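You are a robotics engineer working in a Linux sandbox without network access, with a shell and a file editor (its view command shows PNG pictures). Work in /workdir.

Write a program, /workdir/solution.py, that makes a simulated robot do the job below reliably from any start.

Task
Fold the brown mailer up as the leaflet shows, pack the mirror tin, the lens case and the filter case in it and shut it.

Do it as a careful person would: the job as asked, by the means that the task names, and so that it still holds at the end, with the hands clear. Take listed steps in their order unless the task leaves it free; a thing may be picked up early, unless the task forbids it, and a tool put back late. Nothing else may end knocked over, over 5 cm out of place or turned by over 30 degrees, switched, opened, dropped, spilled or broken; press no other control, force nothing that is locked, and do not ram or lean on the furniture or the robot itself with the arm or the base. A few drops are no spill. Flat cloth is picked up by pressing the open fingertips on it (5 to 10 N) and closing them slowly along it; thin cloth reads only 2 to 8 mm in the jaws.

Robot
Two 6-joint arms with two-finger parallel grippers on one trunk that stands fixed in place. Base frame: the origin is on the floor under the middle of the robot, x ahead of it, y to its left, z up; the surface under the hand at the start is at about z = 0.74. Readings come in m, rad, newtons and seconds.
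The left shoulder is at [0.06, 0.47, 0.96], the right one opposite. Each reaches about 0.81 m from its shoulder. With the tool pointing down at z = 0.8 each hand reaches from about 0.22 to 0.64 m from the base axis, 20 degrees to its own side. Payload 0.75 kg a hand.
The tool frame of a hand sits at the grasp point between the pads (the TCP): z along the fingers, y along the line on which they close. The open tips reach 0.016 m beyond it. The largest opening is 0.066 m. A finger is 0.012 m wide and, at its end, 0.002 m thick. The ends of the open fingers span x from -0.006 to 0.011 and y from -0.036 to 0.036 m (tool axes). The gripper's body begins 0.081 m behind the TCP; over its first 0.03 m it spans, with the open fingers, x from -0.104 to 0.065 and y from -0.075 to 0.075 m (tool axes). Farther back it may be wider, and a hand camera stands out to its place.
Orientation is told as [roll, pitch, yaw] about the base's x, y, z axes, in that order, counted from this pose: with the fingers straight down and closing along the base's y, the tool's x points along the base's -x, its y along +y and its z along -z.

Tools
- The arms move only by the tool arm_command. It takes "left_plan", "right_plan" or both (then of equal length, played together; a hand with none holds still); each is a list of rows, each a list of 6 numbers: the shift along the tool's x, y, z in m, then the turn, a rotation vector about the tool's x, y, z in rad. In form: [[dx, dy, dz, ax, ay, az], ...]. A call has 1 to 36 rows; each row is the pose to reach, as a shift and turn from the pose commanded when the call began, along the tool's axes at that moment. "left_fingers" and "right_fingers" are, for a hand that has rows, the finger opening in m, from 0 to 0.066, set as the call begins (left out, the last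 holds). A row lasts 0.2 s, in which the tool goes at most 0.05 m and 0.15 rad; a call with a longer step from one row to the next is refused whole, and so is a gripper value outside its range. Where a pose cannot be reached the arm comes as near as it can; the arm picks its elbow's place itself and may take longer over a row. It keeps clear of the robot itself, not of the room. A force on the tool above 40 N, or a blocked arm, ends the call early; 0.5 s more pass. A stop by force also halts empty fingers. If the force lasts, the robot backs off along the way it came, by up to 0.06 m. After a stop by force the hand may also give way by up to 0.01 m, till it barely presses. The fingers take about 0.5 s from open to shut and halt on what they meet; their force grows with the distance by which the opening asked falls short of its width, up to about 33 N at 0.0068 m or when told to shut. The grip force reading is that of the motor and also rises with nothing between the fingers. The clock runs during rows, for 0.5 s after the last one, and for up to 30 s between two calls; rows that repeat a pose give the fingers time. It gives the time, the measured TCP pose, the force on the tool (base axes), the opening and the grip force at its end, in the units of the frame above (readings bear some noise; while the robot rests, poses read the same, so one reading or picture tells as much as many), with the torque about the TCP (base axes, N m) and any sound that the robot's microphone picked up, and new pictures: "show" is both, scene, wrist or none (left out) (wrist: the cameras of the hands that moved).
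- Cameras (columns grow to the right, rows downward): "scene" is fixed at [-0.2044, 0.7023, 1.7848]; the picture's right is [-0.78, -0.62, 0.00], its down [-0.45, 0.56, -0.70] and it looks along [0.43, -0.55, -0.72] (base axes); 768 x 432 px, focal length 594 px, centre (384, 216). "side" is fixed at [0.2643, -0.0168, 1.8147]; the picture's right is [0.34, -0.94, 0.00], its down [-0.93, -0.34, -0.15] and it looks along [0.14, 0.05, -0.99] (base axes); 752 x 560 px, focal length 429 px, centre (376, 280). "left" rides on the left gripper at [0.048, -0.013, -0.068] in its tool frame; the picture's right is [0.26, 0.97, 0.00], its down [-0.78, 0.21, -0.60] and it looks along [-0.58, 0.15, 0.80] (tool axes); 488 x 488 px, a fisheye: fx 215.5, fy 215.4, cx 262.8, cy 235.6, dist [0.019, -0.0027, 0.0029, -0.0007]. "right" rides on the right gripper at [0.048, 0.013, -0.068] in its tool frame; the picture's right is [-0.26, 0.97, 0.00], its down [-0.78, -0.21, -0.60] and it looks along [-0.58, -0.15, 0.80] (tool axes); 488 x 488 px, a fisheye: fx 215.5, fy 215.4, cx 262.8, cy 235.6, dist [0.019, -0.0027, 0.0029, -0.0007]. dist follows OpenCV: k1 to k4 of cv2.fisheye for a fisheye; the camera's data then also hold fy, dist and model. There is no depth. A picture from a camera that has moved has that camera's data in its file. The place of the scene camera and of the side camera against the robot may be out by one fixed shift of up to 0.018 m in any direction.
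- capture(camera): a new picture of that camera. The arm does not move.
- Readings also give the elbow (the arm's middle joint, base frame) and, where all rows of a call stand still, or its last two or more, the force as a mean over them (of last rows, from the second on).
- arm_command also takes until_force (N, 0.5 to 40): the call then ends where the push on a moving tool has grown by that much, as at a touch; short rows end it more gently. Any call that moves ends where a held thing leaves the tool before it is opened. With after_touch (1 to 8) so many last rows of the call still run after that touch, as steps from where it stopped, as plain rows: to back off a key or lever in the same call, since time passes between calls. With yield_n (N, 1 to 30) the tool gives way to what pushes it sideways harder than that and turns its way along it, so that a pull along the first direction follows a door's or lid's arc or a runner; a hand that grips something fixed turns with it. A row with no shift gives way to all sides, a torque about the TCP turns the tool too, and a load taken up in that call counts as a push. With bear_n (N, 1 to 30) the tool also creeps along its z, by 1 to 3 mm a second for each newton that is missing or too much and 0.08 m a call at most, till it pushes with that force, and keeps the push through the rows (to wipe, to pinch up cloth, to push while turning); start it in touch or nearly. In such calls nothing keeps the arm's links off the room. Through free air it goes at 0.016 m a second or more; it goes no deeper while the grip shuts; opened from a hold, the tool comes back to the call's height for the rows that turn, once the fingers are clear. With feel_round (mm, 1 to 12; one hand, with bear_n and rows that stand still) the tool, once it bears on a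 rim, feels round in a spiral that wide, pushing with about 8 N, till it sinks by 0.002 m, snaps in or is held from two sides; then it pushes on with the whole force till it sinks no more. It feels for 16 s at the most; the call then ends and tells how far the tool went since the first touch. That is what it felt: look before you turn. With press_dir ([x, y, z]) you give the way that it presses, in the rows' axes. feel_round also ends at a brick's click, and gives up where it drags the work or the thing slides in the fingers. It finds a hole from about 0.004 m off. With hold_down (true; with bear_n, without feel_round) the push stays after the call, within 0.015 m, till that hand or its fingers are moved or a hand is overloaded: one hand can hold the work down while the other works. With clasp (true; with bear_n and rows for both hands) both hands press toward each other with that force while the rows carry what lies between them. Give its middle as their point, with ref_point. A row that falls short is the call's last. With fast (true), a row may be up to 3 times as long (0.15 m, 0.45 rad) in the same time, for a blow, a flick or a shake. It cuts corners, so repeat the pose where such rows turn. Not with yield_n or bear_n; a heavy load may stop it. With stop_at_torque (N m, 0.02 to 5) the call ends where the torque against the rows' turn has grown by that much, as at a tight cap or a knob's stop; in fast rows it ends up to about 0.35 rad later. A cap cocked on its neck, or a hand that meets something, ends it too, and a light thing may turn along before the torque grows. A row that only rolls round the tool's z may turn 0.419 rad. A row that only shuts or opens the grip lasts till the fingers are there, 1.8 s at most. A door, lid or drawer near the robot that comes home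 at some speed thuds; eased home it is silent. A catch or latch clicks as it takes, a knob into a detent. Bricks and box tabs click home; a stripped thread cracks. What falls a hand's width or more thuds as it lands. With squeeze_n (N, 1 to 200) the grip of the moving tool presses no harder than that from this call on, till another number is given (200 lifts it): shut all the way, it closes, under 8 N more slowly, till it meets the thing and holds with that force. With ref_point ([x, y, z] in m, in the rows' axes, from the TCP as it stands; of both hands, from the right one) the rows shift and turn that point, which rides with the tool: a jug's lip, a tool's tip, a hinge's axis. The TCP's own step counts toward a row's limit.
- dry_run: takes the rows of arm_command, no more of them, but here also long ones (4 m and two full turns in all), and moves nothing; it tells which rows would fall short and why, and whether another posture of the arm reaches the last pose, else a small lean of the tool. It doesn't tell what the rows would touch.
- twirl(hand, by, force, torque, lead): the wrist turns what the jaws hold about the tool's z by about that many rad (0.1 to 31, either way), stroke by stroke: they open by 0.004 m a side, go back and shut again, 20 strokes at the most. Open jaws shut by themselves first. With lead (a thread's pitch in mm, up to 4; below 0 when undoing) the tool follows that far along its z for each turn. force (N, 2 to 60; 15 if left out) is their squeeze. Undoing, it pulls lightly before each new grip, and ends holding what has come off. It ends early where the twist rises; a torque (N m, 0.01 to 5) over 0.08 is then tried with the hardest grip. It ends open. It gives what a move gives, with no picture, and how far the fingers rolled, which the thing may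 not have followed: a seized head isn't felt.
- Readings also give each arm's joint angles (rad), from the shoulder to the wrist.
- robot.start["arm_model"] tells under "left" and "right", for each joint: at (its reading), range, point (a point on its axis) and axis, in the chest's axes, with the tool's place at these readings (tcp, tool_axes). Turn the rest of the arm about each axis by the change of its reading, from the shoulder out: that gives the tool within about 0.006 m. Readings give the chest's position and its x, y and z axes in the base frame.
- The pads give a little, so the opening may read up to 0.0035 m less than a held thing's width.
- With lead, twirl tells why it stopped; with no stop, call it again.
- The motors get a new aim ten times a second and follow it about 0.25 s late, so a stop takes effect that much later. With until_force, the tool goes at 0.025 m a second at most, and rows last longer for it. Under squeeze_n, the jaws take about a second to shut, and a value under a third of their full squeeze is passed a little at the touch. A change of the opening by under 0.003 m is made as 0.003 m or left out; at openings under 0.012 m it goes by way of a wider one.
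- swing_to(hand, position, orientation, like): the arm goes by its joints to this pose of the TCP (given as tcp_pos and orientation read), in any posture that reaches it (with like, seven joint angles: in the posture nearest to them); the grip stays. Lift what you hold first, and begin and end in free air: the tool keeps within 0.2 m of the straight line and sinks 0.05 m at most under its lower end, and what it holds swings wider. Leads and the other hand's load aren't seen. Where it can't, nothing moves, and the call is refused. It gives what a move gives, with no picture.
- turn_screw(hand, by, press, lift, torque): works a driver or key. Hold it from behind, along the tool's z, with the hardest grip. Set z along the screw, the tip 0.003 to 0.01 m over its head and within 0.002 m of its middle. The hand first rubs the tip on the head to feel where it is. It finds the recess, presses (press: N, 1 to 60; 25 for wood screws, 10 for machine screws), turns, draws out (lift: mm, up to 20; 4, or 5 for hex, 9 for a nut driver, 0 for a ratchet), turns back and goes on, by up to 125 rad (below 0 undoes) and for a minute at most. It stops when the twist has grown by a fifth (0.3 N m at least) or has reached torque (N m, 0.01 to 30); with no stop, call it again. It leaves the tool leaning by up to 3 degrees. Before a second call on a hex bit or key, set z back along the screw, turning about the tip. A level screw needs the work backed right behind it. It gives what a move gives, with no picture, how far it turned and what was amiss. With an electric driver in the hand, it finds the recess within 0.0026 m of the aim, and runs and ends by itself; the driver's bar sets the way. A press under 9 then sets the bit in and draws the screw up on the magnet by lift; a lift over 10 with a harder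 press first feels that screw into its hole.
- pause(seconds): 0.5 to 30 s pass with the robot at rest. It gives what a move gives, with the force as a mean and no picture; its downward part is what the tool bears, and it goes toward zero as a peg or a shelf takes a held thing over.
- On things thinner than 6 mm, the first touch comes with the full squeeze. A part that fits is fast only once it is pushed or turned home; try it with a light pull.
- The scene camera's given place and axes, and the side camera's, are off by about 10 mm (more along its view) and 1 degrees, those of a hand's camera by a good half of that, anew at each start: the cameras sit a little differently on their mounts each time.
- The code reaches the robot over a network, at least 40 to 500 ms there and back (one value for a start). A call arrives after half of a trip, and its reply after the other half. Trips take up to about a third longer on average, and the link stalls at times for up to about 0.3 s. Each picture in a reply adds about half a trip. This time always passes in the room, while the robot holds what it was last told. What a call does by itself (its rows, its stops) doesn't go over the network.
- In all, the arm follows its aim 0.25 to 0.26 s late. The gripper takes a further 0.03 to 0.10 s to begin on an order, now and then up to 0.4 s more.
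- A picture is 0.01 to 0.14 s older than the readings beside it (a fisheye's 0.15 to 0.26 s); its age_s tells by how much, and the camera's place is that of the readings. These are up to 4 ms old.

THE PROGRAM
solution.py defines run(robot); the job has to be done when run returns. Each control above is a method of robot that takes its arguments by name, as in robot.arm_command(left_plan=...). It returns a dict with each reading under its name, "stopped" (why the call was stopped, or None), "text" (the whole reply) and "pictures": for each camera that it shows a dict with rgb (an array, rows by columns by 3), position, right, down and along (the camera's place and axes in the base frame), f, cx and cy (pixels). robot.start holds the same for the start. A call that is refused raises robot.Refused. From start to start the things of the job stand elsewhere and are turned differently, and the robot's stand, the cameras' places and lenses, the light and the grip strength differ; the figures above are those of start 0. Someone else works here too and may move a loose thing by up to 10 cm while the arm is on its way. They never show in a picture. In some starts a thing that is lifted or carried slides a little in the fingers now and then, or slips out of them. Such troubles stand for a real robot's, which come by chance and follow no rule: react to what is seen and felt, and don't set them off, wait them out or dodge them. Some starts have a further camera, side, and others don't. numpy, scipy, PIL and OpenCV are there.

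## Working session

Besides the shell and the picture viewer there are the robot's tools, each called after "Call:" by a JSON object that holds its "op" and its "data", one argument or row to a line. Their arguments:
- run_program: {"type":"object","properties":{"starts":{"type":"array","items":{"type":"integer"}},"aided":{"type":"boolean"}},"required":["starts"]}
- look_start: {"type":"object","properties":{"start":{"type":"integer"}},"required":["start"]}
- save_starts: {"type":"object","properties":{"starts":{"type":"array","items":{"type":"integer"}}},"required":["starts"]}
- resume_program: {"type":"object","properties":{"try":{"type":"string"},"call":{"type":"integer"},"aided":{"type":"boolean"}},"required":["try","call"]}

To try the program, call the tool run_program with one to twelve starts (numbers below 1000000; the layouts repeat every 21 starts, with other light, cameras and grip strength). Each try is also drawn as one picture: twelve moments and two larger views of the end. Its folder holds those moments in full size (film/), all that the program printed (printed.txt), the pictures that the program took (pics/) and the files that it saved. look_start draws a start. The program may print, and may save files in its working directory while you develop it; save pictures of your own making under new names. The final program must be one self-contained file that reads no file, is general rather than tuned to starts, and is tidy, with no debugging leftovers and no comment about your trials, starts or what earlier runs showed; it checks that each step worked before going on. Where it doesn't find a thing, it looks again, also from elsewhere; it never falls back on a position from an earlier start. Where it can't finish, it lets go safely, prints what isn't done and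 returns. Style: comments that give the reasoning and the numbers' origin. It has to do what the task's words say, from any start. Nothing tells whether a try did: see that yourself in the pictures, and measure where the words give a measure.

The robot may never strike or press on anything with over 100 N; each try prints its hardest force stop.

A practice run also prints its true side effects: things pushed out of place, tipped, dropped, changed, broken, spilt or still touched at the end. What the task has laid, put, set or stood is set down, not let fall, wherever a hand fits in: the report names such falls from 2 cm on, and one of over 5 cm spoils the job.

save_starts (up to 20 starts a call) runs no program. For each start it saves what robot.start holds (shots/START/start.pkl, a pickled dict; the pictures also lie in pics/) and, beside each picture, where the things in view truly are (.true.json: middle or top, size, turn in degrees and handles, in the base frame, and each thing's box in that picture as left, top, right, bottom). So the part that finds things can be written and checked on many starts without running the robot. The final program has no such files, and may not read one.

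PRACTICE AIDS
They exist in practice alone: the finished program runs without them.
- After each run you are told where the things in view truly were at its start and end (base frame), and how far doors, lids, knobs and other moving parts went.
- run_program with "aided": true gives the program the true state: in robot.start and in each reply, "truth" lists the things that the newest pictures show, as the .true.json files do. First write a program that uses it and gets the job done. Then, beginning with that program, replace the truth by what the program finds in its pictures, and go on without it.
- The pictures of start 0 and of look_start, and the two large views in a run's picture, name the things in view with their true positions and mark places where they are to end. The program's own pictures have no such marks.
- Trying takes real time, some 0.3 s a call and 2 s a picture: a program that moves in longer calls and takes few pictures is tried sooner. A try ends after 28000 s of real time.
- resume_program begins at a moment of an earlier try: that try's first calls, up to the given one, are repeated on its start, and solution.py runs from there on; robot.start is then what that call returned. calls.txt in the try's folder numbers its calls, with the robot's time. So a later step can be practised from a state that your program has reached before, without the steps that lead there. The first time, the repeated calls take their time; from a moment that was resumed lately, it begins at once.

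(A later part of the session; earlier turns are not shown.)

View /workdir/v/side0.png

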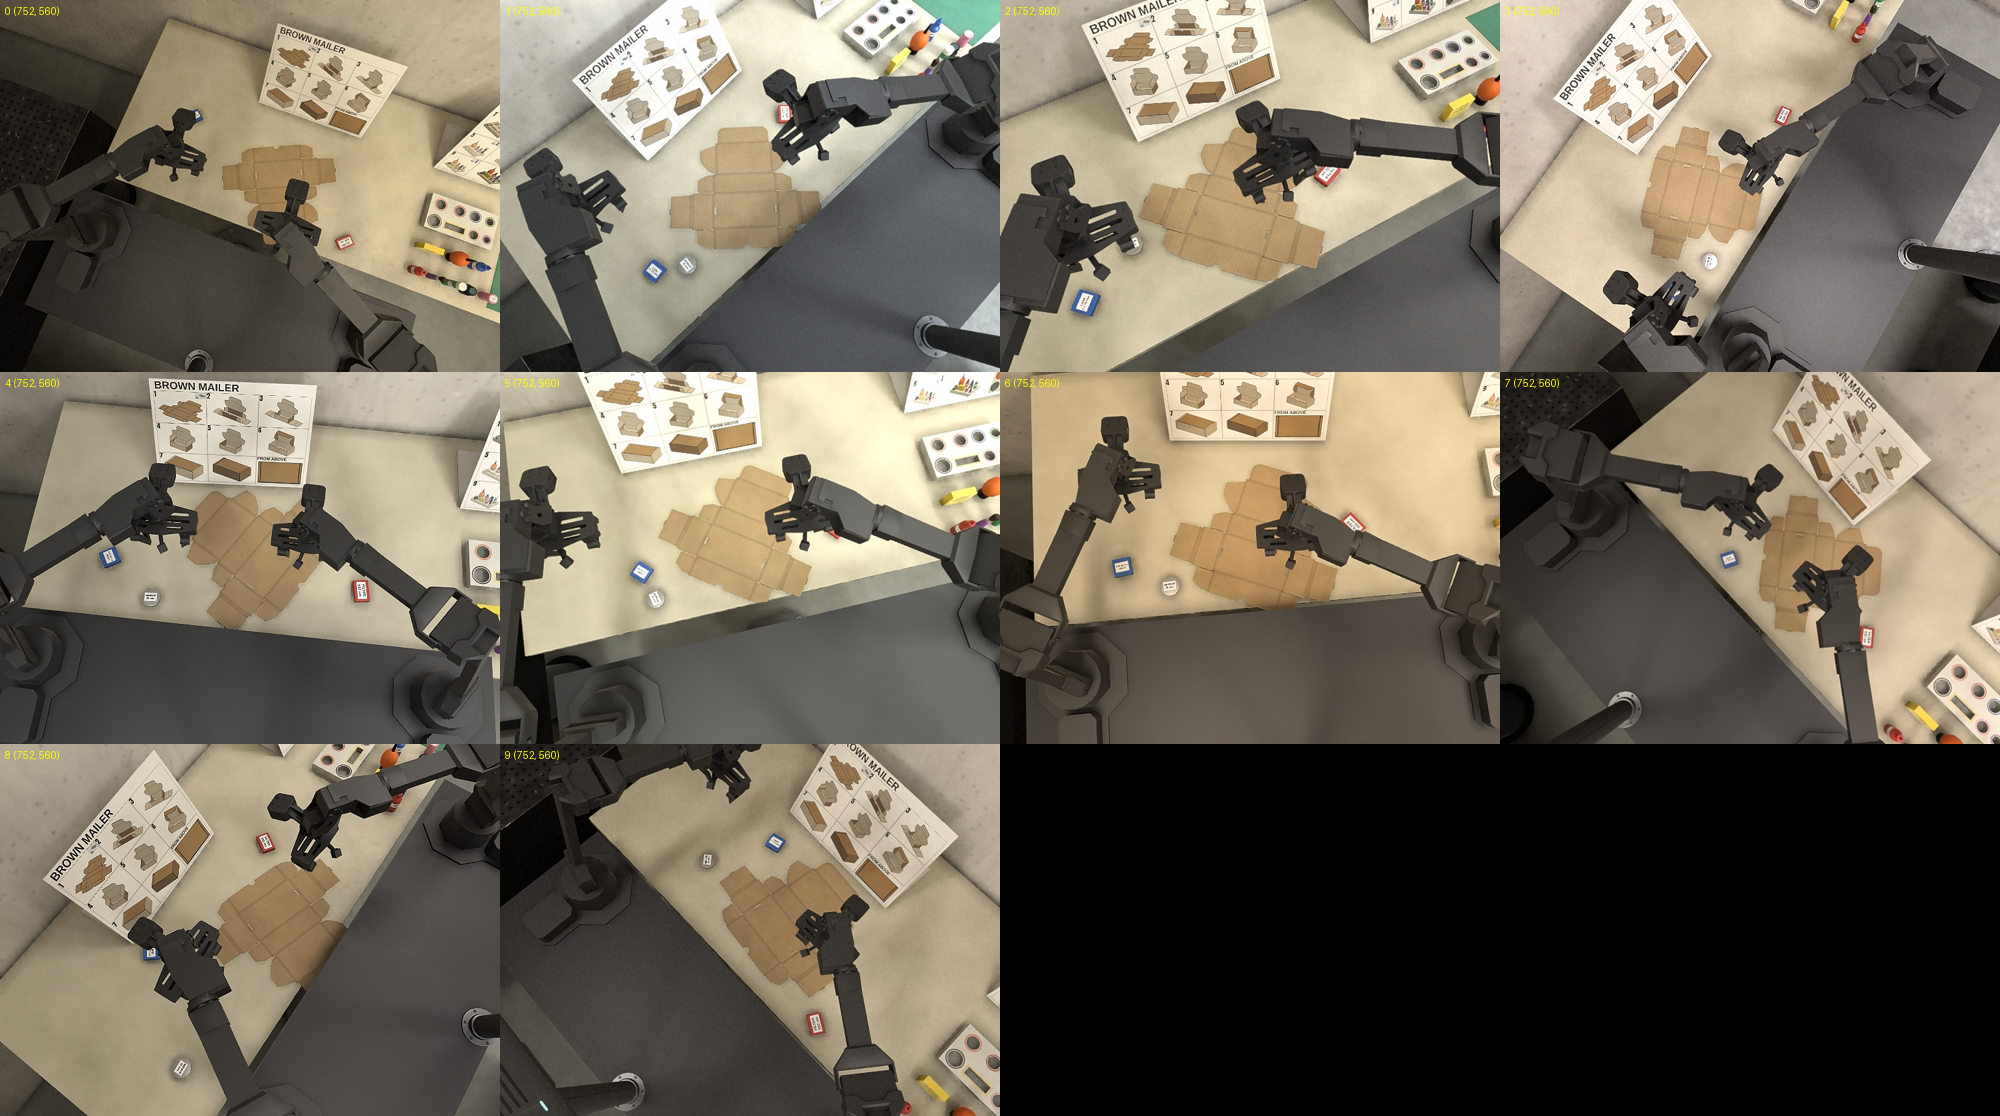

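View /workdir/v/side1.png

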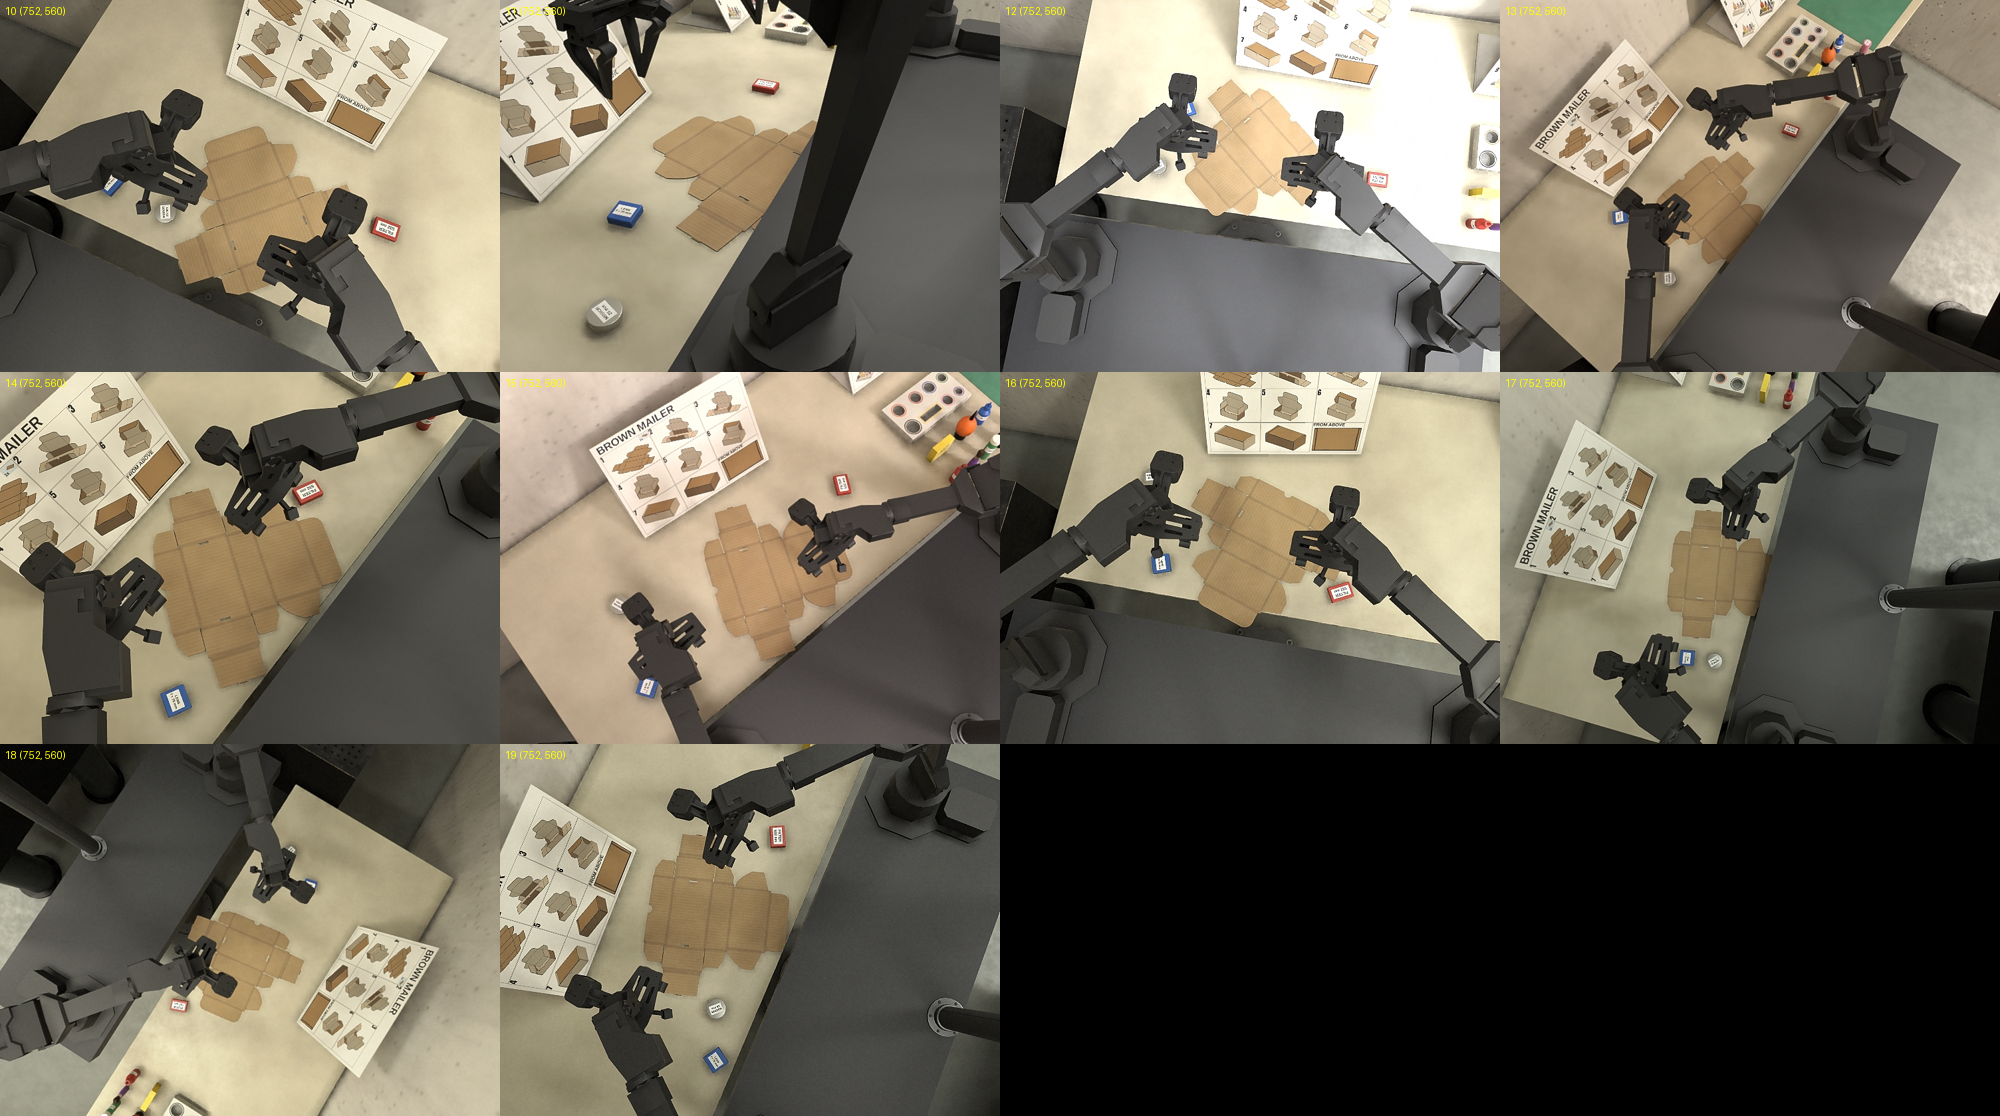

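View /workdir/v/scene.png

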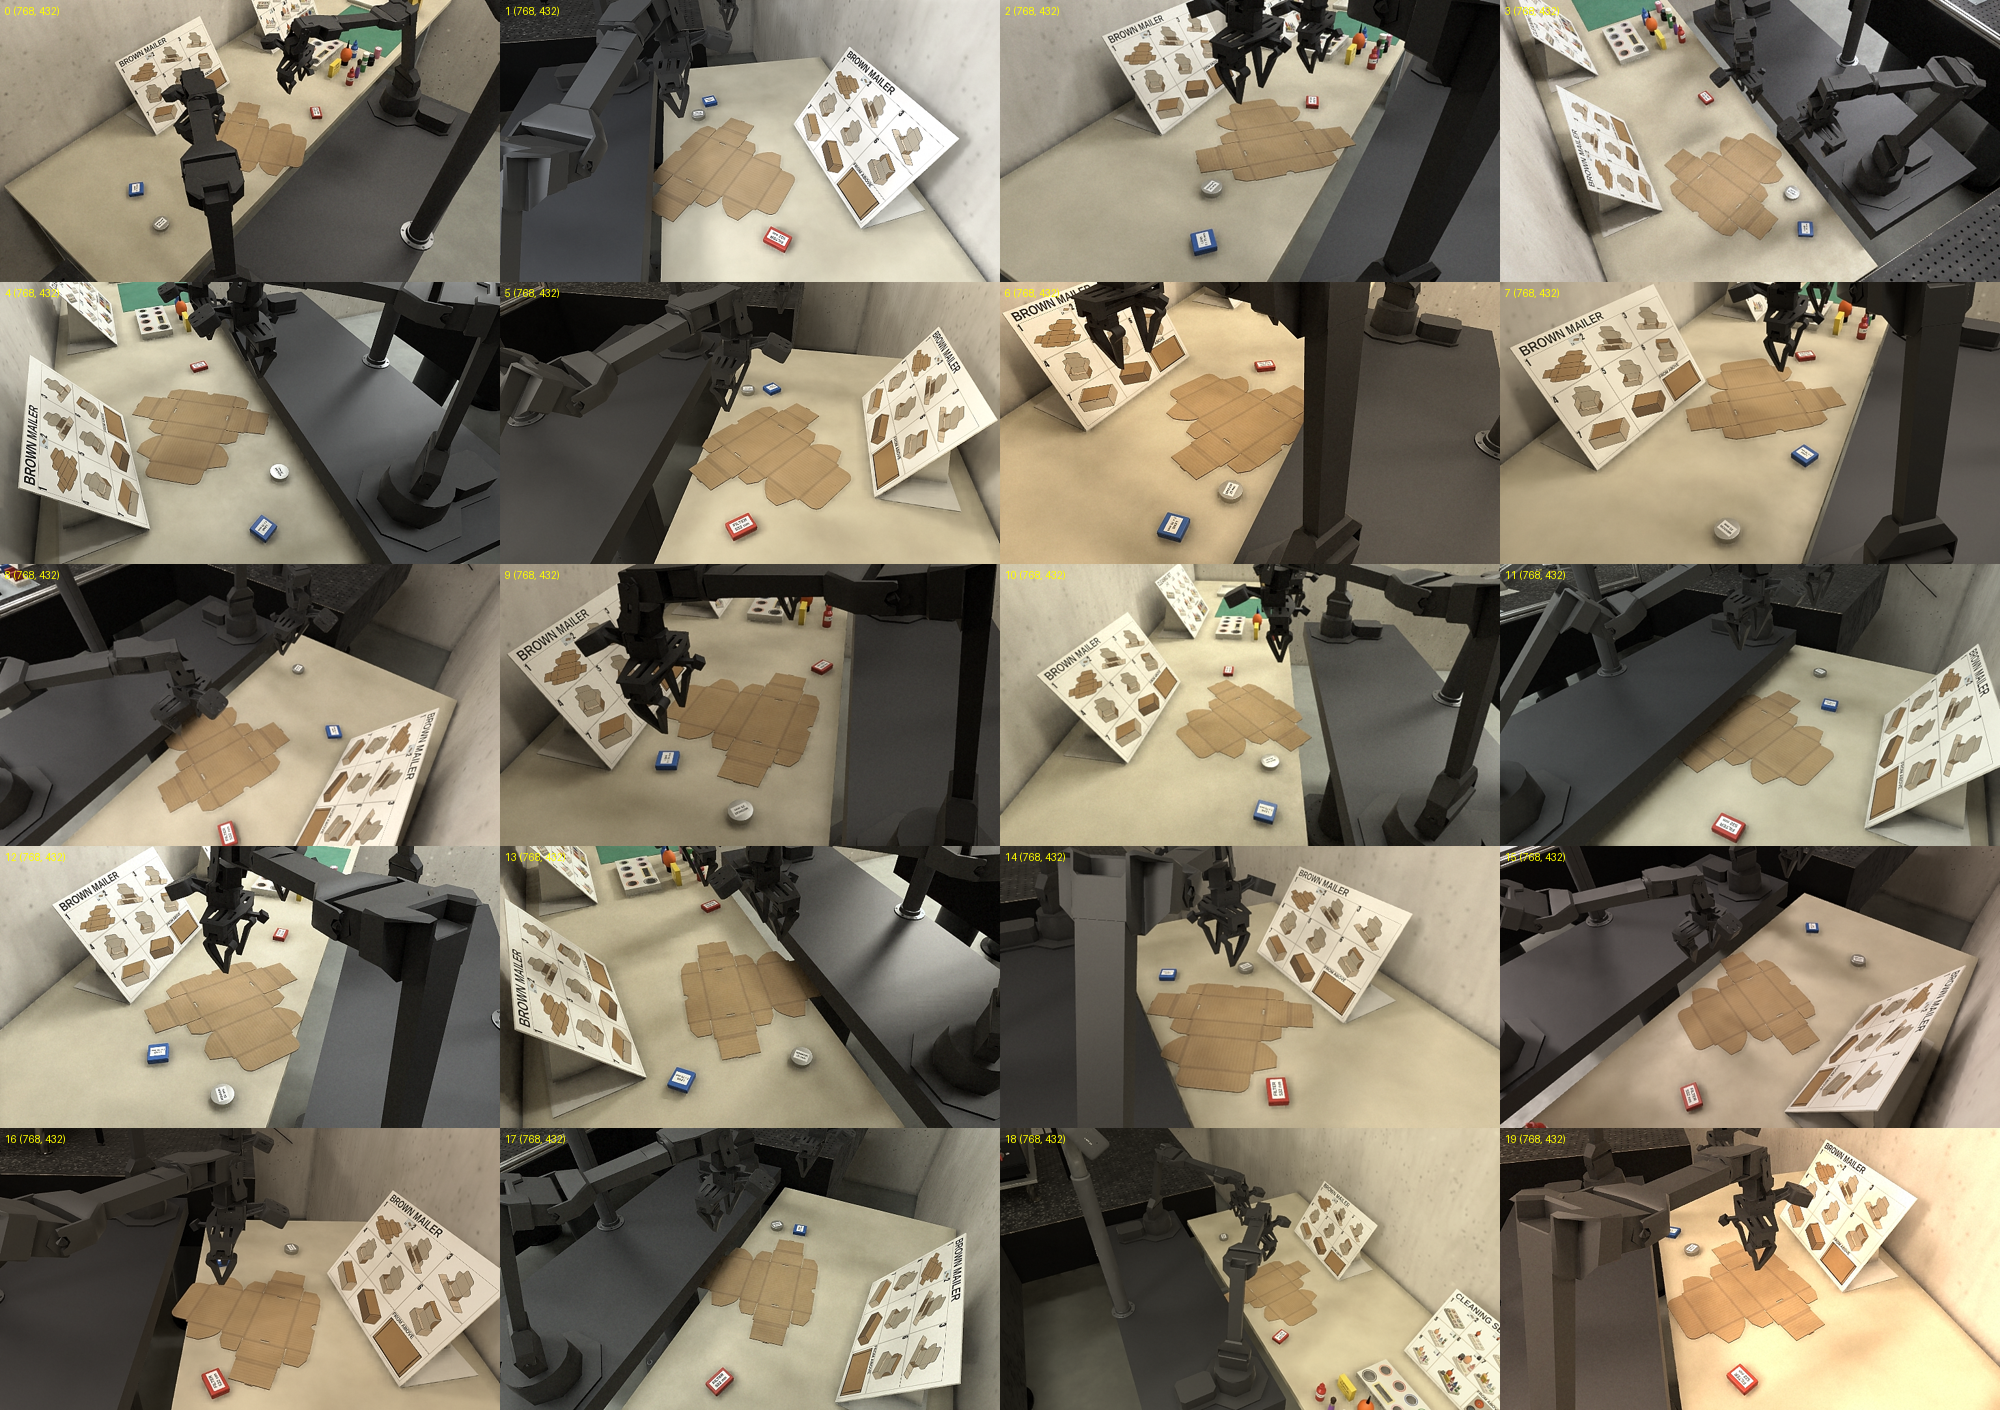

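```bash
cd /workdir; cat > geom0.py <<'E'
import json,glob,sys,numpy as np
acc={}
for s in range(20):
    th={}
    for f in glob.glob(f'shots/{s}/pics/*.true.json'):
        for t in json.load(open(f))['things']: th[t['name']]=t
    m=th['brown mailer']; c=np.array(m['centre'])
    # refine yaw from far-apart pivots
    a=np.radians(m['yaw'])
    try:
        d=np.array(th['brown mailer tuck flap']['handles'][0])-c
        a=np.arctan2(d[1],d[0])-np.pi/2
    except KeyError: continue
    R=np.array([[np.cos(a),-np.sin(a),0],[np.sin(a),np.cos(a),0],[0,0,1]])
    for n,t in th.items():
        if 'moves' in t:
            acc.setdefault(n,[]).append(np.r_[R.T@(t['centre']-c),R.T@(t['pivot']-c),R.T@t['axis'],R.T@(t['handles'][0]-c) if 'handles' in t else [np.nan]*3])
        elif 'top' in t:
            acc.setdefault(n,[]).append(np.r_[R.T@(t['top']-c),[np.nan]*9])
np.set_printoptions(precision=1,suppress=True,linewidth=200)
for n in sorted(acc):
    v=np.mean(acc[n],0)*1000
    print(n[13:].ljust(18),len(acc[n]),'c',v[:3],'piv',v[3:6],'ax',np.round(v[6:9]/1000),'h',v[9:])
E
python3 geom0.py; cat shots/1/pics/000_side.json
```

```text
back wall          7 c [ 0.1 80.7  0. ] piv [-0.1 51.4  0. ] ax [1. 0. 0.] h [nan nan nan]
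front wall         1 c [  1.1 -81.    0. ] piv [  0.4 -51.6   0. ] ax [-1. -0.  0.] h [nan nan nan]
inside             7 c [0.1 4.  2. ] piv [nan nan nan] ax [nan nan nan] h [nan nan nan]
left back ear      6 c [-112.5   79.1    0. ] piv [-90.1  81.4   0. ] ax [-0.  1.  0.] h [-129.5   75.2    0. ]
left front ear     3 c [-112.2  -79.1    0. ] piv [-89.8 -81.2   0. ] ax [-0.  1.  0.] h [-129.   -75.3    0. ]
left inner wall    3 c [-186.3    0.2    0. ] piv [-158.4    0.4    0. ] ax [-0.  1.  0.] h [-207.4    0.1    0. ]
left lid wing      6 c [-103.1  160.     0. ] piv [-82.1 157.8   0. ] ax [-0.  1.  0.] h [-123.   169.9    0. ]
left outer wall    4 c [-122.7    0.3    0. ] piv [-93.4   0.1   0. ] ax [-0.  1.  0.] h [nan nan nan]
left wall top      4 c [-155.2    0.3    0. ] piv [-151.4    0.1    0. ] ax [-0.  1.  0.] h [nan nan nan]
lid                7 c [ -0.2 159.5   0. ] piv [ -0.  109.3   0. ] ax [1. 0. 0.] h [nan nan nan]
right back ear     7 c [112.5  79.1   0. ] piv [90.  81.2  0. ] ax [ 0. -1.  0.] h [129.4  75.3   0. ]
right front ear    4 c [112.6 -79.5   0. ] piv [ 90.1 -81.2   0. ] ax [ 0. -1.  0.] h [129.6 -75.    0. ]
right inner wall   4 c [186.5   0.4   0. ] piv [158.5   0.3   0. ] ax [ 0. -1.  0.] h [207.2   0.4   0. ]
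right lid wing     7 c [103.1 159.5   0. ] piv [ 82.1 157.6   0. ] ax [ 0. -1.  0.] h [123.  169.9   0. ]
right outer wall   4 c [122.7  -0.    0. ] piv [93.7 -0.   0. ] ax [ 0. -1.  0.] h [nan nan nan]
right wall top     3 c [155.4   0.4   0. ] piv [151.2  -0.    0. ] ax [ 0. -1.  0.] h [nan nan nan]
tuck flap          7 c [ -0.2 234.7   0. ] piv [ -0.  209.1   0. ] ax [1. 0. 0.] h [  0.  252.2   0. ]
{"position": [0.1604, 0.2623, 1.6974], "right": [-0.677, -0.736, 0.0], "down": [-0.704, 0.6475, -0.2916], "along": [0.2146, -0.1974, -0.9565], "f": 515.3, "cx": 376.0, "cy": 280.0, "age_s": 0.041}
```

```bash
cd /workdir; python3 -c "
from PIL import Image
im=Image.open('shots/6/pics/000_scene.png').crop((0,0,330,240)).resize((1320,960),Image.LANCZOS); im.save('v/a.png')
"
```

```text
(no output)
```

View /workdir/v/a.png

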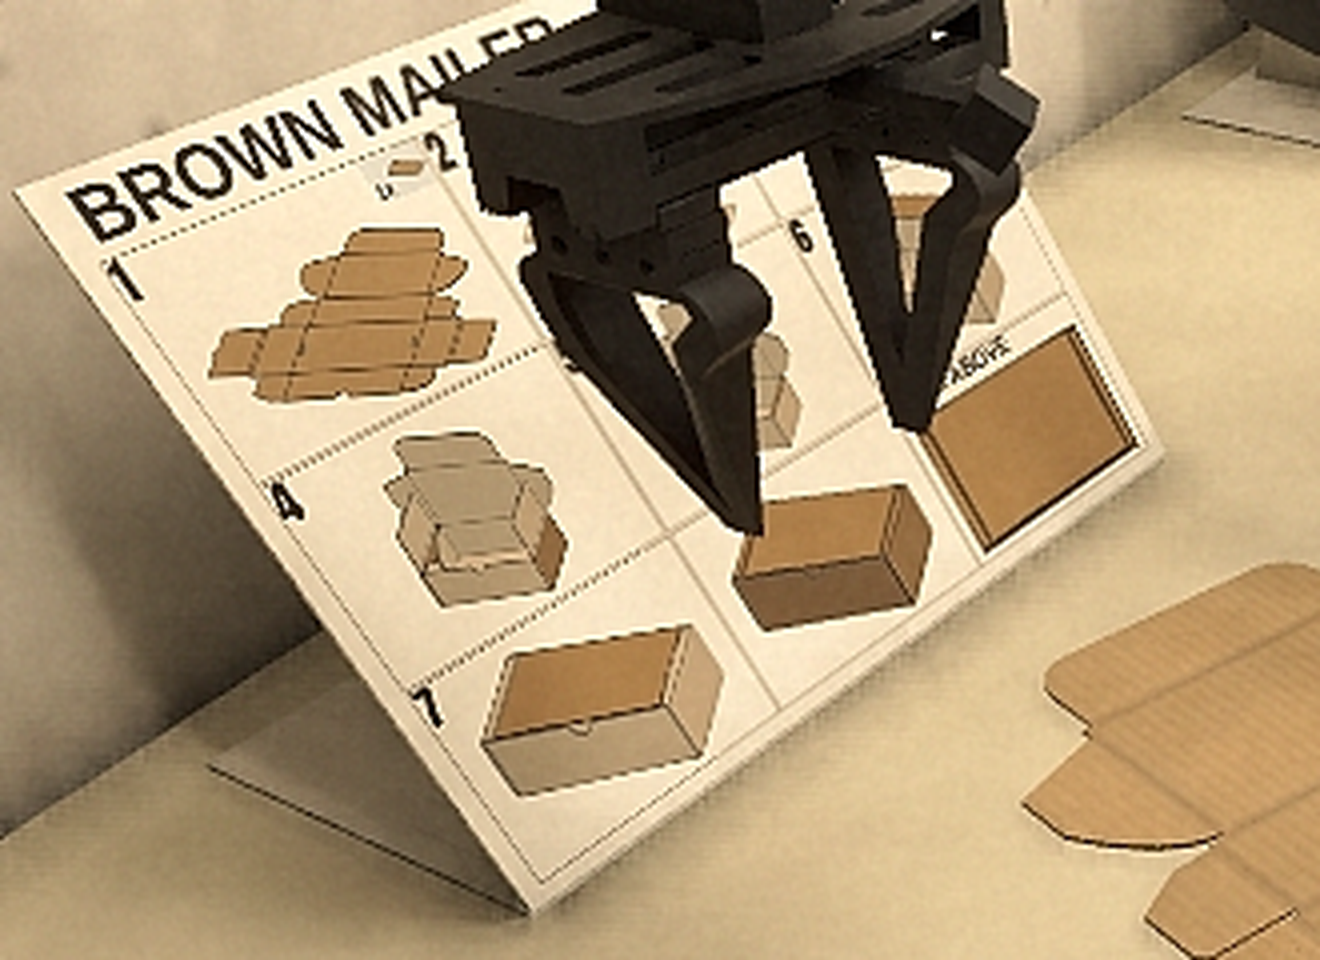

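```bash
cd /workdir; python3 -c "
import pickle,numpy as np
for s in range(20):
    d=pickle.load(open(f'shots/{s}/start.pkl','rb'))
    print(s,d['chest position'],d['left_tcp_pos'],d['right_tcp_pos'],np.round(d['left_orientation'],2),d['arm_model']['left']['point'][1],d['arm_model']['right']['point'][1], np.round(d['scene']['position'],2) if 'scene' in d else np.round(d['pictures']['scene']['position'],2), d['pictures']['left']['f'], d['pictures']['left']['cx'],d['pictures']['left']['cy'])
print(d.keys())
"
mkdir -p dev; cat > dev/base.py <<'E'
import time, pickle, os
import numpy as np
from scipy.spatial.transform import Rotation as Rot
np.set_printoptions(precision=4, suppress=True, linewidth=200)
R0 = np.diag([-1.0, 1.0, -1.0])
def rot_of(rpy): return Rot.from_euler('xyz', rpy).as_matrix() @ R0
def rpy_of(R): return Rot.from_matrix(R @ R0).as_euler('xyz')
def rv(v): return Rot.from_rotvec(v).as_matrix()
def logR(R): return Rot.from_matrix(R).as_rotvec()
def unit(v):
    v = np.asarray(v, float); return v / np.linalg.norm(v)
def axes(z, y):
    z = unit(z); y = np.asarray(y, float); y = unit(y - z * (y @ z))
    return np.column_stack([np.cross(y, z), y, z])
class Bot:
    def __init__(s, robot, cmd=None):
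        s.r = robot; s.last = robot.start; s.log = []
        s.cmd = cmd or {h: s.pose(h) for h in ('left', 'right')}
    def pose(s, h): return np.array(s.last[h + '_tcp_pos']), rot_of(s.last[h + '_orientation'])
    def call(s, name, **k):
        t = time.time(); r = getattr(s.r, name)(**k)
        if 'left_tcp_pos' in r: s.last = r
        s.log.append((name, k, {a: b for a, b in r.items() if a != 'pictures'}, dict(s.cmd), time.time() - t))
        return r
    def save(s): pickle.dump(s.log, open('log.pkl', 'wb'))
    def go(s, left=None, right=None, step=0.03, turn=0.12, hold=0, **k):
        """left/right: lists of (p, R) waypoints of equal length"""
        W = {h: w if isinstance(w, list) else [w] for h, w in (('left', left), ('right', right)) if w is not None}
        n = len(next(iter(W.values()))); P = {h: [] for h in W}; prev = {h: s.cmd[h] for h in W}
        for i in range(n):
            m = 1
            for h in W:
                p, R = W[h][i]
                m = max(m, int(np.ceil(np.linalg.norm(p - prev[h][0]) / step - 1e-6)), int(np.ceil(np.linalg.norm(logR(prev[h][1].T @ R)) / turn - 1e-6)))
            for h in W:
                p, R = W[h][i]; p = np.asarray(p, float); w = logR(prev[h][1].T @ R)
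                P[h] += [(prev[h][0] + (p - prev[h][0]) * j / m, prev[h][1] @ rv(w * j / m)) for j in range(1, m + 1)]
                prev[h] = (p, R)
        for h in W: P[h] += [P[h][-1]] * hold
        N = len(next(iter(P.values())))
        for a in range(0, N, 36):
            kk = dict(k)
            if a + 36 < N: kk.pop('show', None)
            for h in W:
                p0, Rc = s.cmd[h]
                kk[h + '_plan'] = [[float(x) for x in np.r_[Rc.T @ (p - p0), logR(Rc.T @ R)]] for p, R in P[h][a:a + 36]]
                s.cmd[h] = P[h][a:a + 36][-1]
            r = s.call('arm_command', **kk)
            if r['stopped']:
                print('STOPPED', r['stopped']); break
        return r
    def err(s, h):
        p, R = s.pose(h); return (p - s.cmd[h][0]) * 1000, np.degrees(logR(R @ s.cmd[h][1].T))
    def rep(s, h, tag=''):
        e, a = s.err(h)
        print(tag, h, 't=%.1f' % s.last['time_s'], 'p', np.round(s.pose(h)[0] * 1000, 1), 'err', np.round(e, 1), np.round(a, 1), 'F', s.last[h + '_wrist_force'], 'w', s.last[h + '_grip_width'])
def truth(r): return {t['name'].replace('brown mailer ', ''): t for t in r.get('truth', [])} if not isinstance(r.get('truth'), dict) else {t['name'].replace('brown mailer ', ''): t for t in r['truth']['things']}
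E
cat > dev/e1.py <<'E'
def run(robot):
    b = Bot(robot)
    print([k for k in robot.start], type(robot.start.get('truth')), os.getcwd(), [m for m in dir(robot) if not m.startswith('_')])
    A = np.array
    r = b.go(left=(A([.35, .35, 1.0]), R0), right=(A([.35, -.35, 1.0]), R0), show='both')
    print(r['text']); print([k for k in r]); b.rep('left'); b.rep('right')
    print(list(truth(r)))
    r = b.go(right=(A([.42, -.1, .92]), axes([.8, .3, -.2], [-.3, 1, 0])), show='wrist'); b.rep('right')
    print(list(truth(r)))
    r = b.go(right=(A([.40, -.08, .88]), axes([.3, .3, -1], [0, 1, 0])), show='wrist'); b.rep('right')
    r = b.go(right=(A([.40, -.08, .80]), axes([.3, .3, -1], [0, 1, 0])), show='wrist', right_fingers=0.0); b.rep('right')
    r = b.go(right=(A([.40, -.08, .72]), axes([.3, .3, -1], [0, 1, 0])), until_force=5, step=.005, show='wrist'); b.rep('right')
    print(r['text'])
    r = b.call('pause', seconds=1); b.rep('right'); print(r['text'])
    r = b.call('arm_command', right_plan=[[0] * 6] * 3); b.rep('right')
    r = b.call('arm_command', right_plan=[[0, 0, -.03, 0, 0, 0]] * 3); b.rep('right')
    r = b.call('dry_run', right_plan=[[0, 0.4, 0, 0, 0, 0]]); print(r)
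    r = b.call('capture', camera='side'); print(r['text'], list(r))
    b.save()
    print([round(l[-1], 2) for l in b.log])
E
cat dev/base.py dev/e1.py > solution.py
```

```text
0 [-0.0001, 0.0, 0.96] [0.3509, 0.2274, 1.037] [0.2749, -0.0916, 1.0639] [ 0.    0.01 -0.  ] [0.06, 0.47, 0.0] [0.06, -0.47, 0.0] [-0.2   0.7   1.78] 215.5 262.8 235.6
1 [-0.0001, -0.0001, 0.9598] [0.439, 0.3694, 1.0551] [0.2886, -0.0272, 1.0612] [ 0.    0.01 -0.  ] [0.06, 0.47, 0.0] [0.06, -0.47, 0.0] [ 0.34 -0.54  1.43] 215.5 262.8 235.6
2 [-0.0001, -0.0, 0.9601] [0.354, 0.2717, 1.0477] [0.3507, -0.047, 0.9736] [ 0.01  0.01 -0.  ] [0.06, 0.47, 0.0] [0.06, -0.47, 0.0] [0.08 0.72 1.32] 215.5 262.8 235.6
3 [-0.0001, 0.0002, 0.9599] [0.2754, 0.3967, 1.0795] [0.286, 0.0405, 0.9449] [0. 0. 0.] [0.06, 0.47, 0.0] [0.06, -0.47, 0.0] [0.73 0.8  1.88] 215.5 262.8 235.6
4 [-0.0001, 0.0001, 0.9599] [0.3091, 0.1729, 1.0561] [0.3298, -0.1284, 0.9913] [0.01 0.01 0.  ] [0.06, 0.47, 0.0] [0.06, -0.47, 0.0] [0.52 0.69 1.43] 215.5 262.8 235.6
5 [0.0, 0.0, 0.9601] [0.4094, 0.4327, 1.0213] [0.3535, -0.0141, 0.9828] [ 0.    0.01 -0.  ] [0.06, 0.47, 0.0] [0.06, -0.47, 0.0] [ 0.5  -0.55  1.38] 215.5 262.8 235.6
6 [-0.0002, -0.0001, 0.96] [0.42, 0.2986, 1.049] [0.2885, -0.0219, 1.0093] [ 0.    0.01 -0.  ] [0.06, 0.47, 0.0] [0.06, -0.47, 0.0] [0.07 0.71 1.34] 215.5 262.8 235.6
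7 [-0.0, -0.0001, 0.9601] [0.331, 0.1261, 0.9948] [0.3299, -0.1294, 1.009] [ 0.01  0.01 -0.  ] [0.06, 0.47, 0.0] [0.06, -0.47, 0.0] [0.14 0.78 1.35] 215.5 262.8 235.6
8 [-0.0, -0.0, 0.9601] [0.391, 0.2912, 1.0178] [0.3445, -0.0793, 0.9964] [ 0.01  0.01 -0.  ] [0.06, 0.47, 0.0] [0.06, -0.47, 0.0] [ 0.73 -0.33  1.55] 215.5 262.8 235.6
9 [0.0, -0.0, 0.96] [0.4652, 0.3771, 0.9924] [0.3445, -0.08, 0.976] [ 0.    0.01 -0.  ] [0.06, 0.47, 0.0] [0.06, -0.47, 0.0] [0.22 0.79 1.35] 215.5 262.8 235.6
10 [-0.0001, -0.0, 0.9599] [0.3209, 0.1511, 1.0545] [0.2742, -0.0945, 1.0621] [0.01 0.   0.  ] [0.06, 0.47, 0.0] [0.06, -0.47, 0.0] [0.34 0.73 1.34] 215.5 262.8 235.6
11 [0.0002, -0.0, 0.96] [0.3341, 0.3288, 1.0585] [0.29, 0.0119, 1.0366] [ 0.    0.01 -0.  ] [0.06, 0.47, 0.0] [0.06, -0.47, 0.0] [ 0.62 -0.55  1.32] 215.5 262.8 235.6
12 [-0.0, 0.0001, 0.9599] [0.3662, 0.2029, 1.019] [0.3409, -0.0924, 1.0293] [ 0.01  0.01 -0.  ] [0.06, 0.47, 0.0] [0.06, -0.47, 0.0] [0.17 0.69 1.4 ] 215.5 262.8 235.6
13 [0.0, 0.0001, 0.9598] [0.3301, 0.1279, 1.0225] [0.3806, -0.1722, 0.9955] [ 0.01  0.01 -0.  ] [0.06, 0.47, 0.0] [0.06, -0.47, 0.0] [0.59 0.64 1.44] 215.5 262.8 235.6
14 [-0.0, 0.0001, 0.9599] [0.3671, 0.2007, 1.0284] [0.3421, -0.0876, 0.9784] [ 0.01  0.01 -0.  ] [0.06, 0.47, 0.0] [0.06, -0.47, 0.0] [ 0.1  -0.65  1.32] 215.5 262.8 235.6
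15 [0.0001, 0.0002, 0.96] [0.3163, 0.3987, 1.0157] [0.289, 0.0099, 0.9454] [0.   0.01 0.  ] [0.06, 0.47, 0.0] [0.06, -0.47, 0.0] [ 0.74 -0.41  1.49] 215.5 262.8 235.6
16 [0.0001, 0.0, 0.96] [0.3399, 0.2442, 1.0204] [0.3469, -0.0662, 0.9829] [0.01 0.01 0.  ] [0.06, 0.47, 0.0] [0.06, -0.47, 0.0] [ 0.37 -0.62  1.36] 215.5 262.8 235.6
17 [0.0, -0.0001, 0.9601] [0.3655, 0.313, 1.0177] [0.282, -0.0678, 1.0518] [0.   0.01 0.  ] [0.06, 0.47, 0.0] [0.06, -0.47, 0.0] [ 0.59 -0.57  1.5 ] 215.5 262.8 235.6
18 [-0.0001, 0.0, 0.9599] [0.3738, 0.1875, 0.9758] [0.3332, -0.1198, 1.0165] [0.01 0.01 0.  ] [0.06, 0.47, 0.0] [0.06, -0.47, 0.0] [-0.18 -1.13  1.94] 215.5 262.8 235.6
19 [-0.0001, -0.0001, 0.96] [0.4099, 0.2305, 0.9793] [0.3912, -0.1466, 0.9733] [ 0.01  0.01 -0.  ] [0.06, 0.47, 0.0] [0.06, -0.47, 0.0] [ 0.24 -0.67  1.4 ] 215.5 262.8 235.6
dict_keys(['stopped', 'text', 'time_s', 'left_tcp_pos', 'left_orientation', 'left_wrist_force', 'left_torque', 'left_grip_width', 'left_finger_force', 'left_joint angles', 'left_elbow', 'right_tcp_pos', 'right_orientation', 'right_wrist_force', 'right_torque', 'right_grip_width', 'right_finger_force', 'right_joint angles', 'right_elbow', 'chest position', 'chest axes', 'pictures', 'arm_model'])
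```

Call:
{"op": "run_program", "data": {
  "starts": [0],
  "aided": true
}}

```text
start 0: the program ran to its end; ended at 19 s after 10 calls; force stops 0; side effects: none; picture: runs/002_start0/film.png
truly, at the start (base frame, m): brown mailer middle [0.479, -0.033, 0.741], turned 115.0 degrees; mirror tin middle [0.416, 0.387, 0.748], turned -90.0 degrees; brown mailer inside top [0.475, -0.035, 0.743], turned 115.0 degrees; lens case middle [0.579, 0.35, 0.748], turned -40.0 degrees; filter case middle [0.321, -0.344, 0.748], turned 132.0 degrees; brown mailer right inner wall middle [0.401, 0.136, 0.741], turned to -0.0 degrees (shut 90.0, open 0.0); brown mailer tuck flap middle [0.265, -0.131, 0.741], turned to -0.0 degrees (shut 90.0, open 0.0); brown mailer lid middle [0.334, -0.1, 0.741], turned to -0.0 degrees (shut 90.0, open 0.0); brown mailer right wall top middle [0.414, 0.108, 0.741], turned to -0.0 degrees (shut 90.0, open 0.0); brown mailer right lid wing middle [0.291, -0.006, 0.741], turned to 0.0 degrees (shut 90.0, open 0.0); brown mailer right outer wall middle [0.428, 0.078, 0.741], turned to -0.0 degrees (shut 90.0, open 0.0); brown mailer back wall middle [0.405, -0.067, 0.741], turned to -0.0 degrees (shut 90.0, open 0.0); brown mailer left lid wing middle [0.376, -0.193, 0.741], turned to 0.0 degrees (shut 90.0, open 0.0); brown mailer right back ear middle [0.36, 0.036, 0.741], turned to 0.0 degrees (shut 90.0, open 0.0); brown mailer right front ear middle [0.504, 0.102, 0.741], turned to -0.0 degrees (shut 90.0, open 0.0); brown mailer left back ear middle [0.454, -0.168, 0.741], turned to 0.0 degrees (shut 90.0, open 0.0)
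truly, at the end (base frame, m): brown mailer middle [0.479, -0.033, 0.742], turned 115.0 degrees; mirror tin middle [0.416, 0.387, 0.748], turned -90.0 degrees; brown mailer inside top [0.475, -0.035, 0.743], turned 115.0 degrees; lens case middle [0.579, 0.35, 0.748], turned -40.0 degrees; filter case middle [0.321, -0.344, 0.748], turned 132.0 degrees; brown mailer back wall middle [0.405, -0.067, 0.741], turned to -0.0 degrees (shut 90.0, open 0.0); brown mailer lid middle [0.334, -0.1, 0.742], turned to 0.0 degrees (shut 90.0, open 0.0); brown mailer left back ear middle [0.454, -0.169, 0.742], turned to 0.0 degrees (shut 90.0, open 0.0); brown mailer left lid wing middle [0.376, -0.194, 0.742], turned to 0.0 degrees (shut 90.0, open 0.0); brown mailer right back ear middle [0.36, 0.036, 0.742], turned to 0.0 degrees (shut 90.0, open 0.0); brown mailer right lid wing middle [0.291, -0.006, 0.742], turned to 0.0 degrees (shut 90.0, open 0.0); brown mailer tuck flap middle [0.265, -0.131, 0.742], turned to -0.0 degrees (shut 90.0, open 0.0); brown mailer left outer wall middle [0.53, -0.145, 0.742], turned to 0.0 degrees (shut 90.0, open 0.0); brown mailer right outer wall middle [0.428, 0.078, 0.742], turned to -0.0 degrees (shut 90.0, open 0.0); brown mailer left wall top middle [0.543, -0.174, 0.742], turned to -0.0 degrees (shut 90.0, open 0.0); brown mailer front wall middle [0.552, 0.0, 0.742], turned to 0.0 degrees (shut 90.0, open 0.0)
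truly, parts that move: brown mailer right inner wall turns from 90 (shut) to 0 (open) degrees: -0 at the start, -0 to -0 on the way, -0 at the end; brown mailer tuck flap turns from 90 (shut) to 0 (open) degrees: -0 at the start, -0 to -0 on the way, -0 at the end; brown mailer lid turns from 90 (shut) to 0 (open) degrees: -0 at the start, -0 to -0 on the way, 0 at the end; brown mailer right wall top turns from 90 (shut) to 0 (open) degrees: -0 at the start, -0 to -0 on the way, -0 at the end; brown mailer right lid wing turns from 90 (shut) to 0 (open) degrees: 0 at the start, 0 to 0 on the way, 0 at the end; brown mailer right outer wall turns from 90 (shut) to 0 (open) degrees: -0 at the start, -0 to -0 on the way, -0 at the end; brown mailer back wall turns from 90 (shut) to 0 (open) degrees: -0 at the start, -0 to -0 on the way, -0 at the end; brown mailer left lid wing turns from 90 (shut) to 0 (open) degrees: 0 at the start, 0 to 0 on the way, 0 at the end
, -0.344, 0.748], 'size': [0.058, 0.04, 0.016], 'yaw': 132.0, 'tilt': 0, 'foot_top_z': [0.74, 0.756]}, {'name': 'brown mailer back wall', 'centre': [0.405, -0.067, 0.741], 'moves': 'turns', 'axis': [-0.42, 0.91, 0.0], 'pivot': [0.432, -0.055, 0.742], 'now': -0.0, 'shut_open': [90.0, 0.0]}, {'name': 'brown mailer lid', 'centre': [0.334, -0.1, 0.742], 'moves': 'turns', 'axis': [-0.42, 0.91, 0.0], 'pivot': [0.379, -0.079, 0.741], 'now': 0.0, 'shut_open': [90.0, 0.0]}, {'name': 'brown mailer left back ear', 'centre': [0.454, -0.169, 0.742], 'handles': [[0.464, -0.182, 0.742]], 'moves': 'turns', 'axis': [-0.91, -0.42, 0.0], 'pivot': [0.442, -0.149, 0.741], 'now': 0.0, 'shut_open': [90.0, 0.0]}, {'name': 'brown mailer left lid wing', 'centre': [0.376, -0.194, 0.742], 'handles': [[0.375, -0.216, 0.742]], 'moves': 'turns',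 'axis': [-0.91, -0.42, 0.0], 'pivot': [0.369, -0.174, 0.742], 'now': 0.0, 'shut_open': [90.0, 0.0]}, {'name': 'brown mailer right back ear', 'centre': [0.36, 0.036, 0.742], 'handles': [[0.356, 0.053, 0.742]], 'moves': 'turns', 'axis': [0.91, 0.42, 0.0], 'pivot': [0.367, 0.014, 0.741], 'now': 0.0, 'shut_open': [90.0, 0.0]}, {'name': 'brown mailer right lid wing', 'centre': [0.291, -0.006, 0.742], 'handles': [[0.273, 0.007, 0.742]], 'moves': 'turns', 'axis': [0.91, 0.42, 0.0], 'pivot': [0.301, -0.025, 0.742], 'now': 0.0, 'shut_open': [90.0, 0.0]}, {'name': 'brown mailer tuck flap', 'centre': [0.265, -0.131, 0.742], 'handles': [[0.249, -0.139, 0.742]], 'moves': 'turns', 'axis': [-0.42, 0.91, 0.0], 'pivot': [0.289, -0.121, 0.742], 'now': -0.0, 'shut_open': [90.0, 0.0]}, {'name': 'brown mailer left outer wall', 'centre': [0.53, -0.145, 0.742], 'moves': 'turns', 'axis': [-0.91, -0.42, 0.0], 'pivot': [0.518, -0.118, 0.741], 'now': 0.0, 'shut_open': [90.0, 0.0]}, {'name': 'brown mailer right outer wall', 'centre': [0.428, 0.078, 0.742], 'moves': 'turns', 'axis': [0.91, 0.42, 0.0], 'pivot': [0.44, 0.051, 0.742], 'now': -0.0, 'shut_open': [90.0, 0.0]}, {'name': 'brown mailer left wall top', 'centre': [0.543, -0.174, 0.742], 'moves': 'turns', 'axis': [-0.91, -0.42, 0.0], 'pivot': [0.542, -0.171, 0.742], 'now': -0.0, 'shut_open': [90.0, 0.0]}, {'name': 'brown mailer front wall', 'centre': [0.552, 0.0, 0.742], 'moves': 'turns', 'axis': [0.42, -0.91, 0.0], 'pivot': [0.525, -0.012, 0.742], 'now': 0.0, 'shut_open': [90.0, 0.0]}], 'pictures': {}}
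taken ['stopped', 'text', 'taken', 'truth', 'pictures']
[4.48, 5.09, 3.76, 2.37, 3.94, 3.35, 2.48, 1.73, 0.35, 1.29]
```

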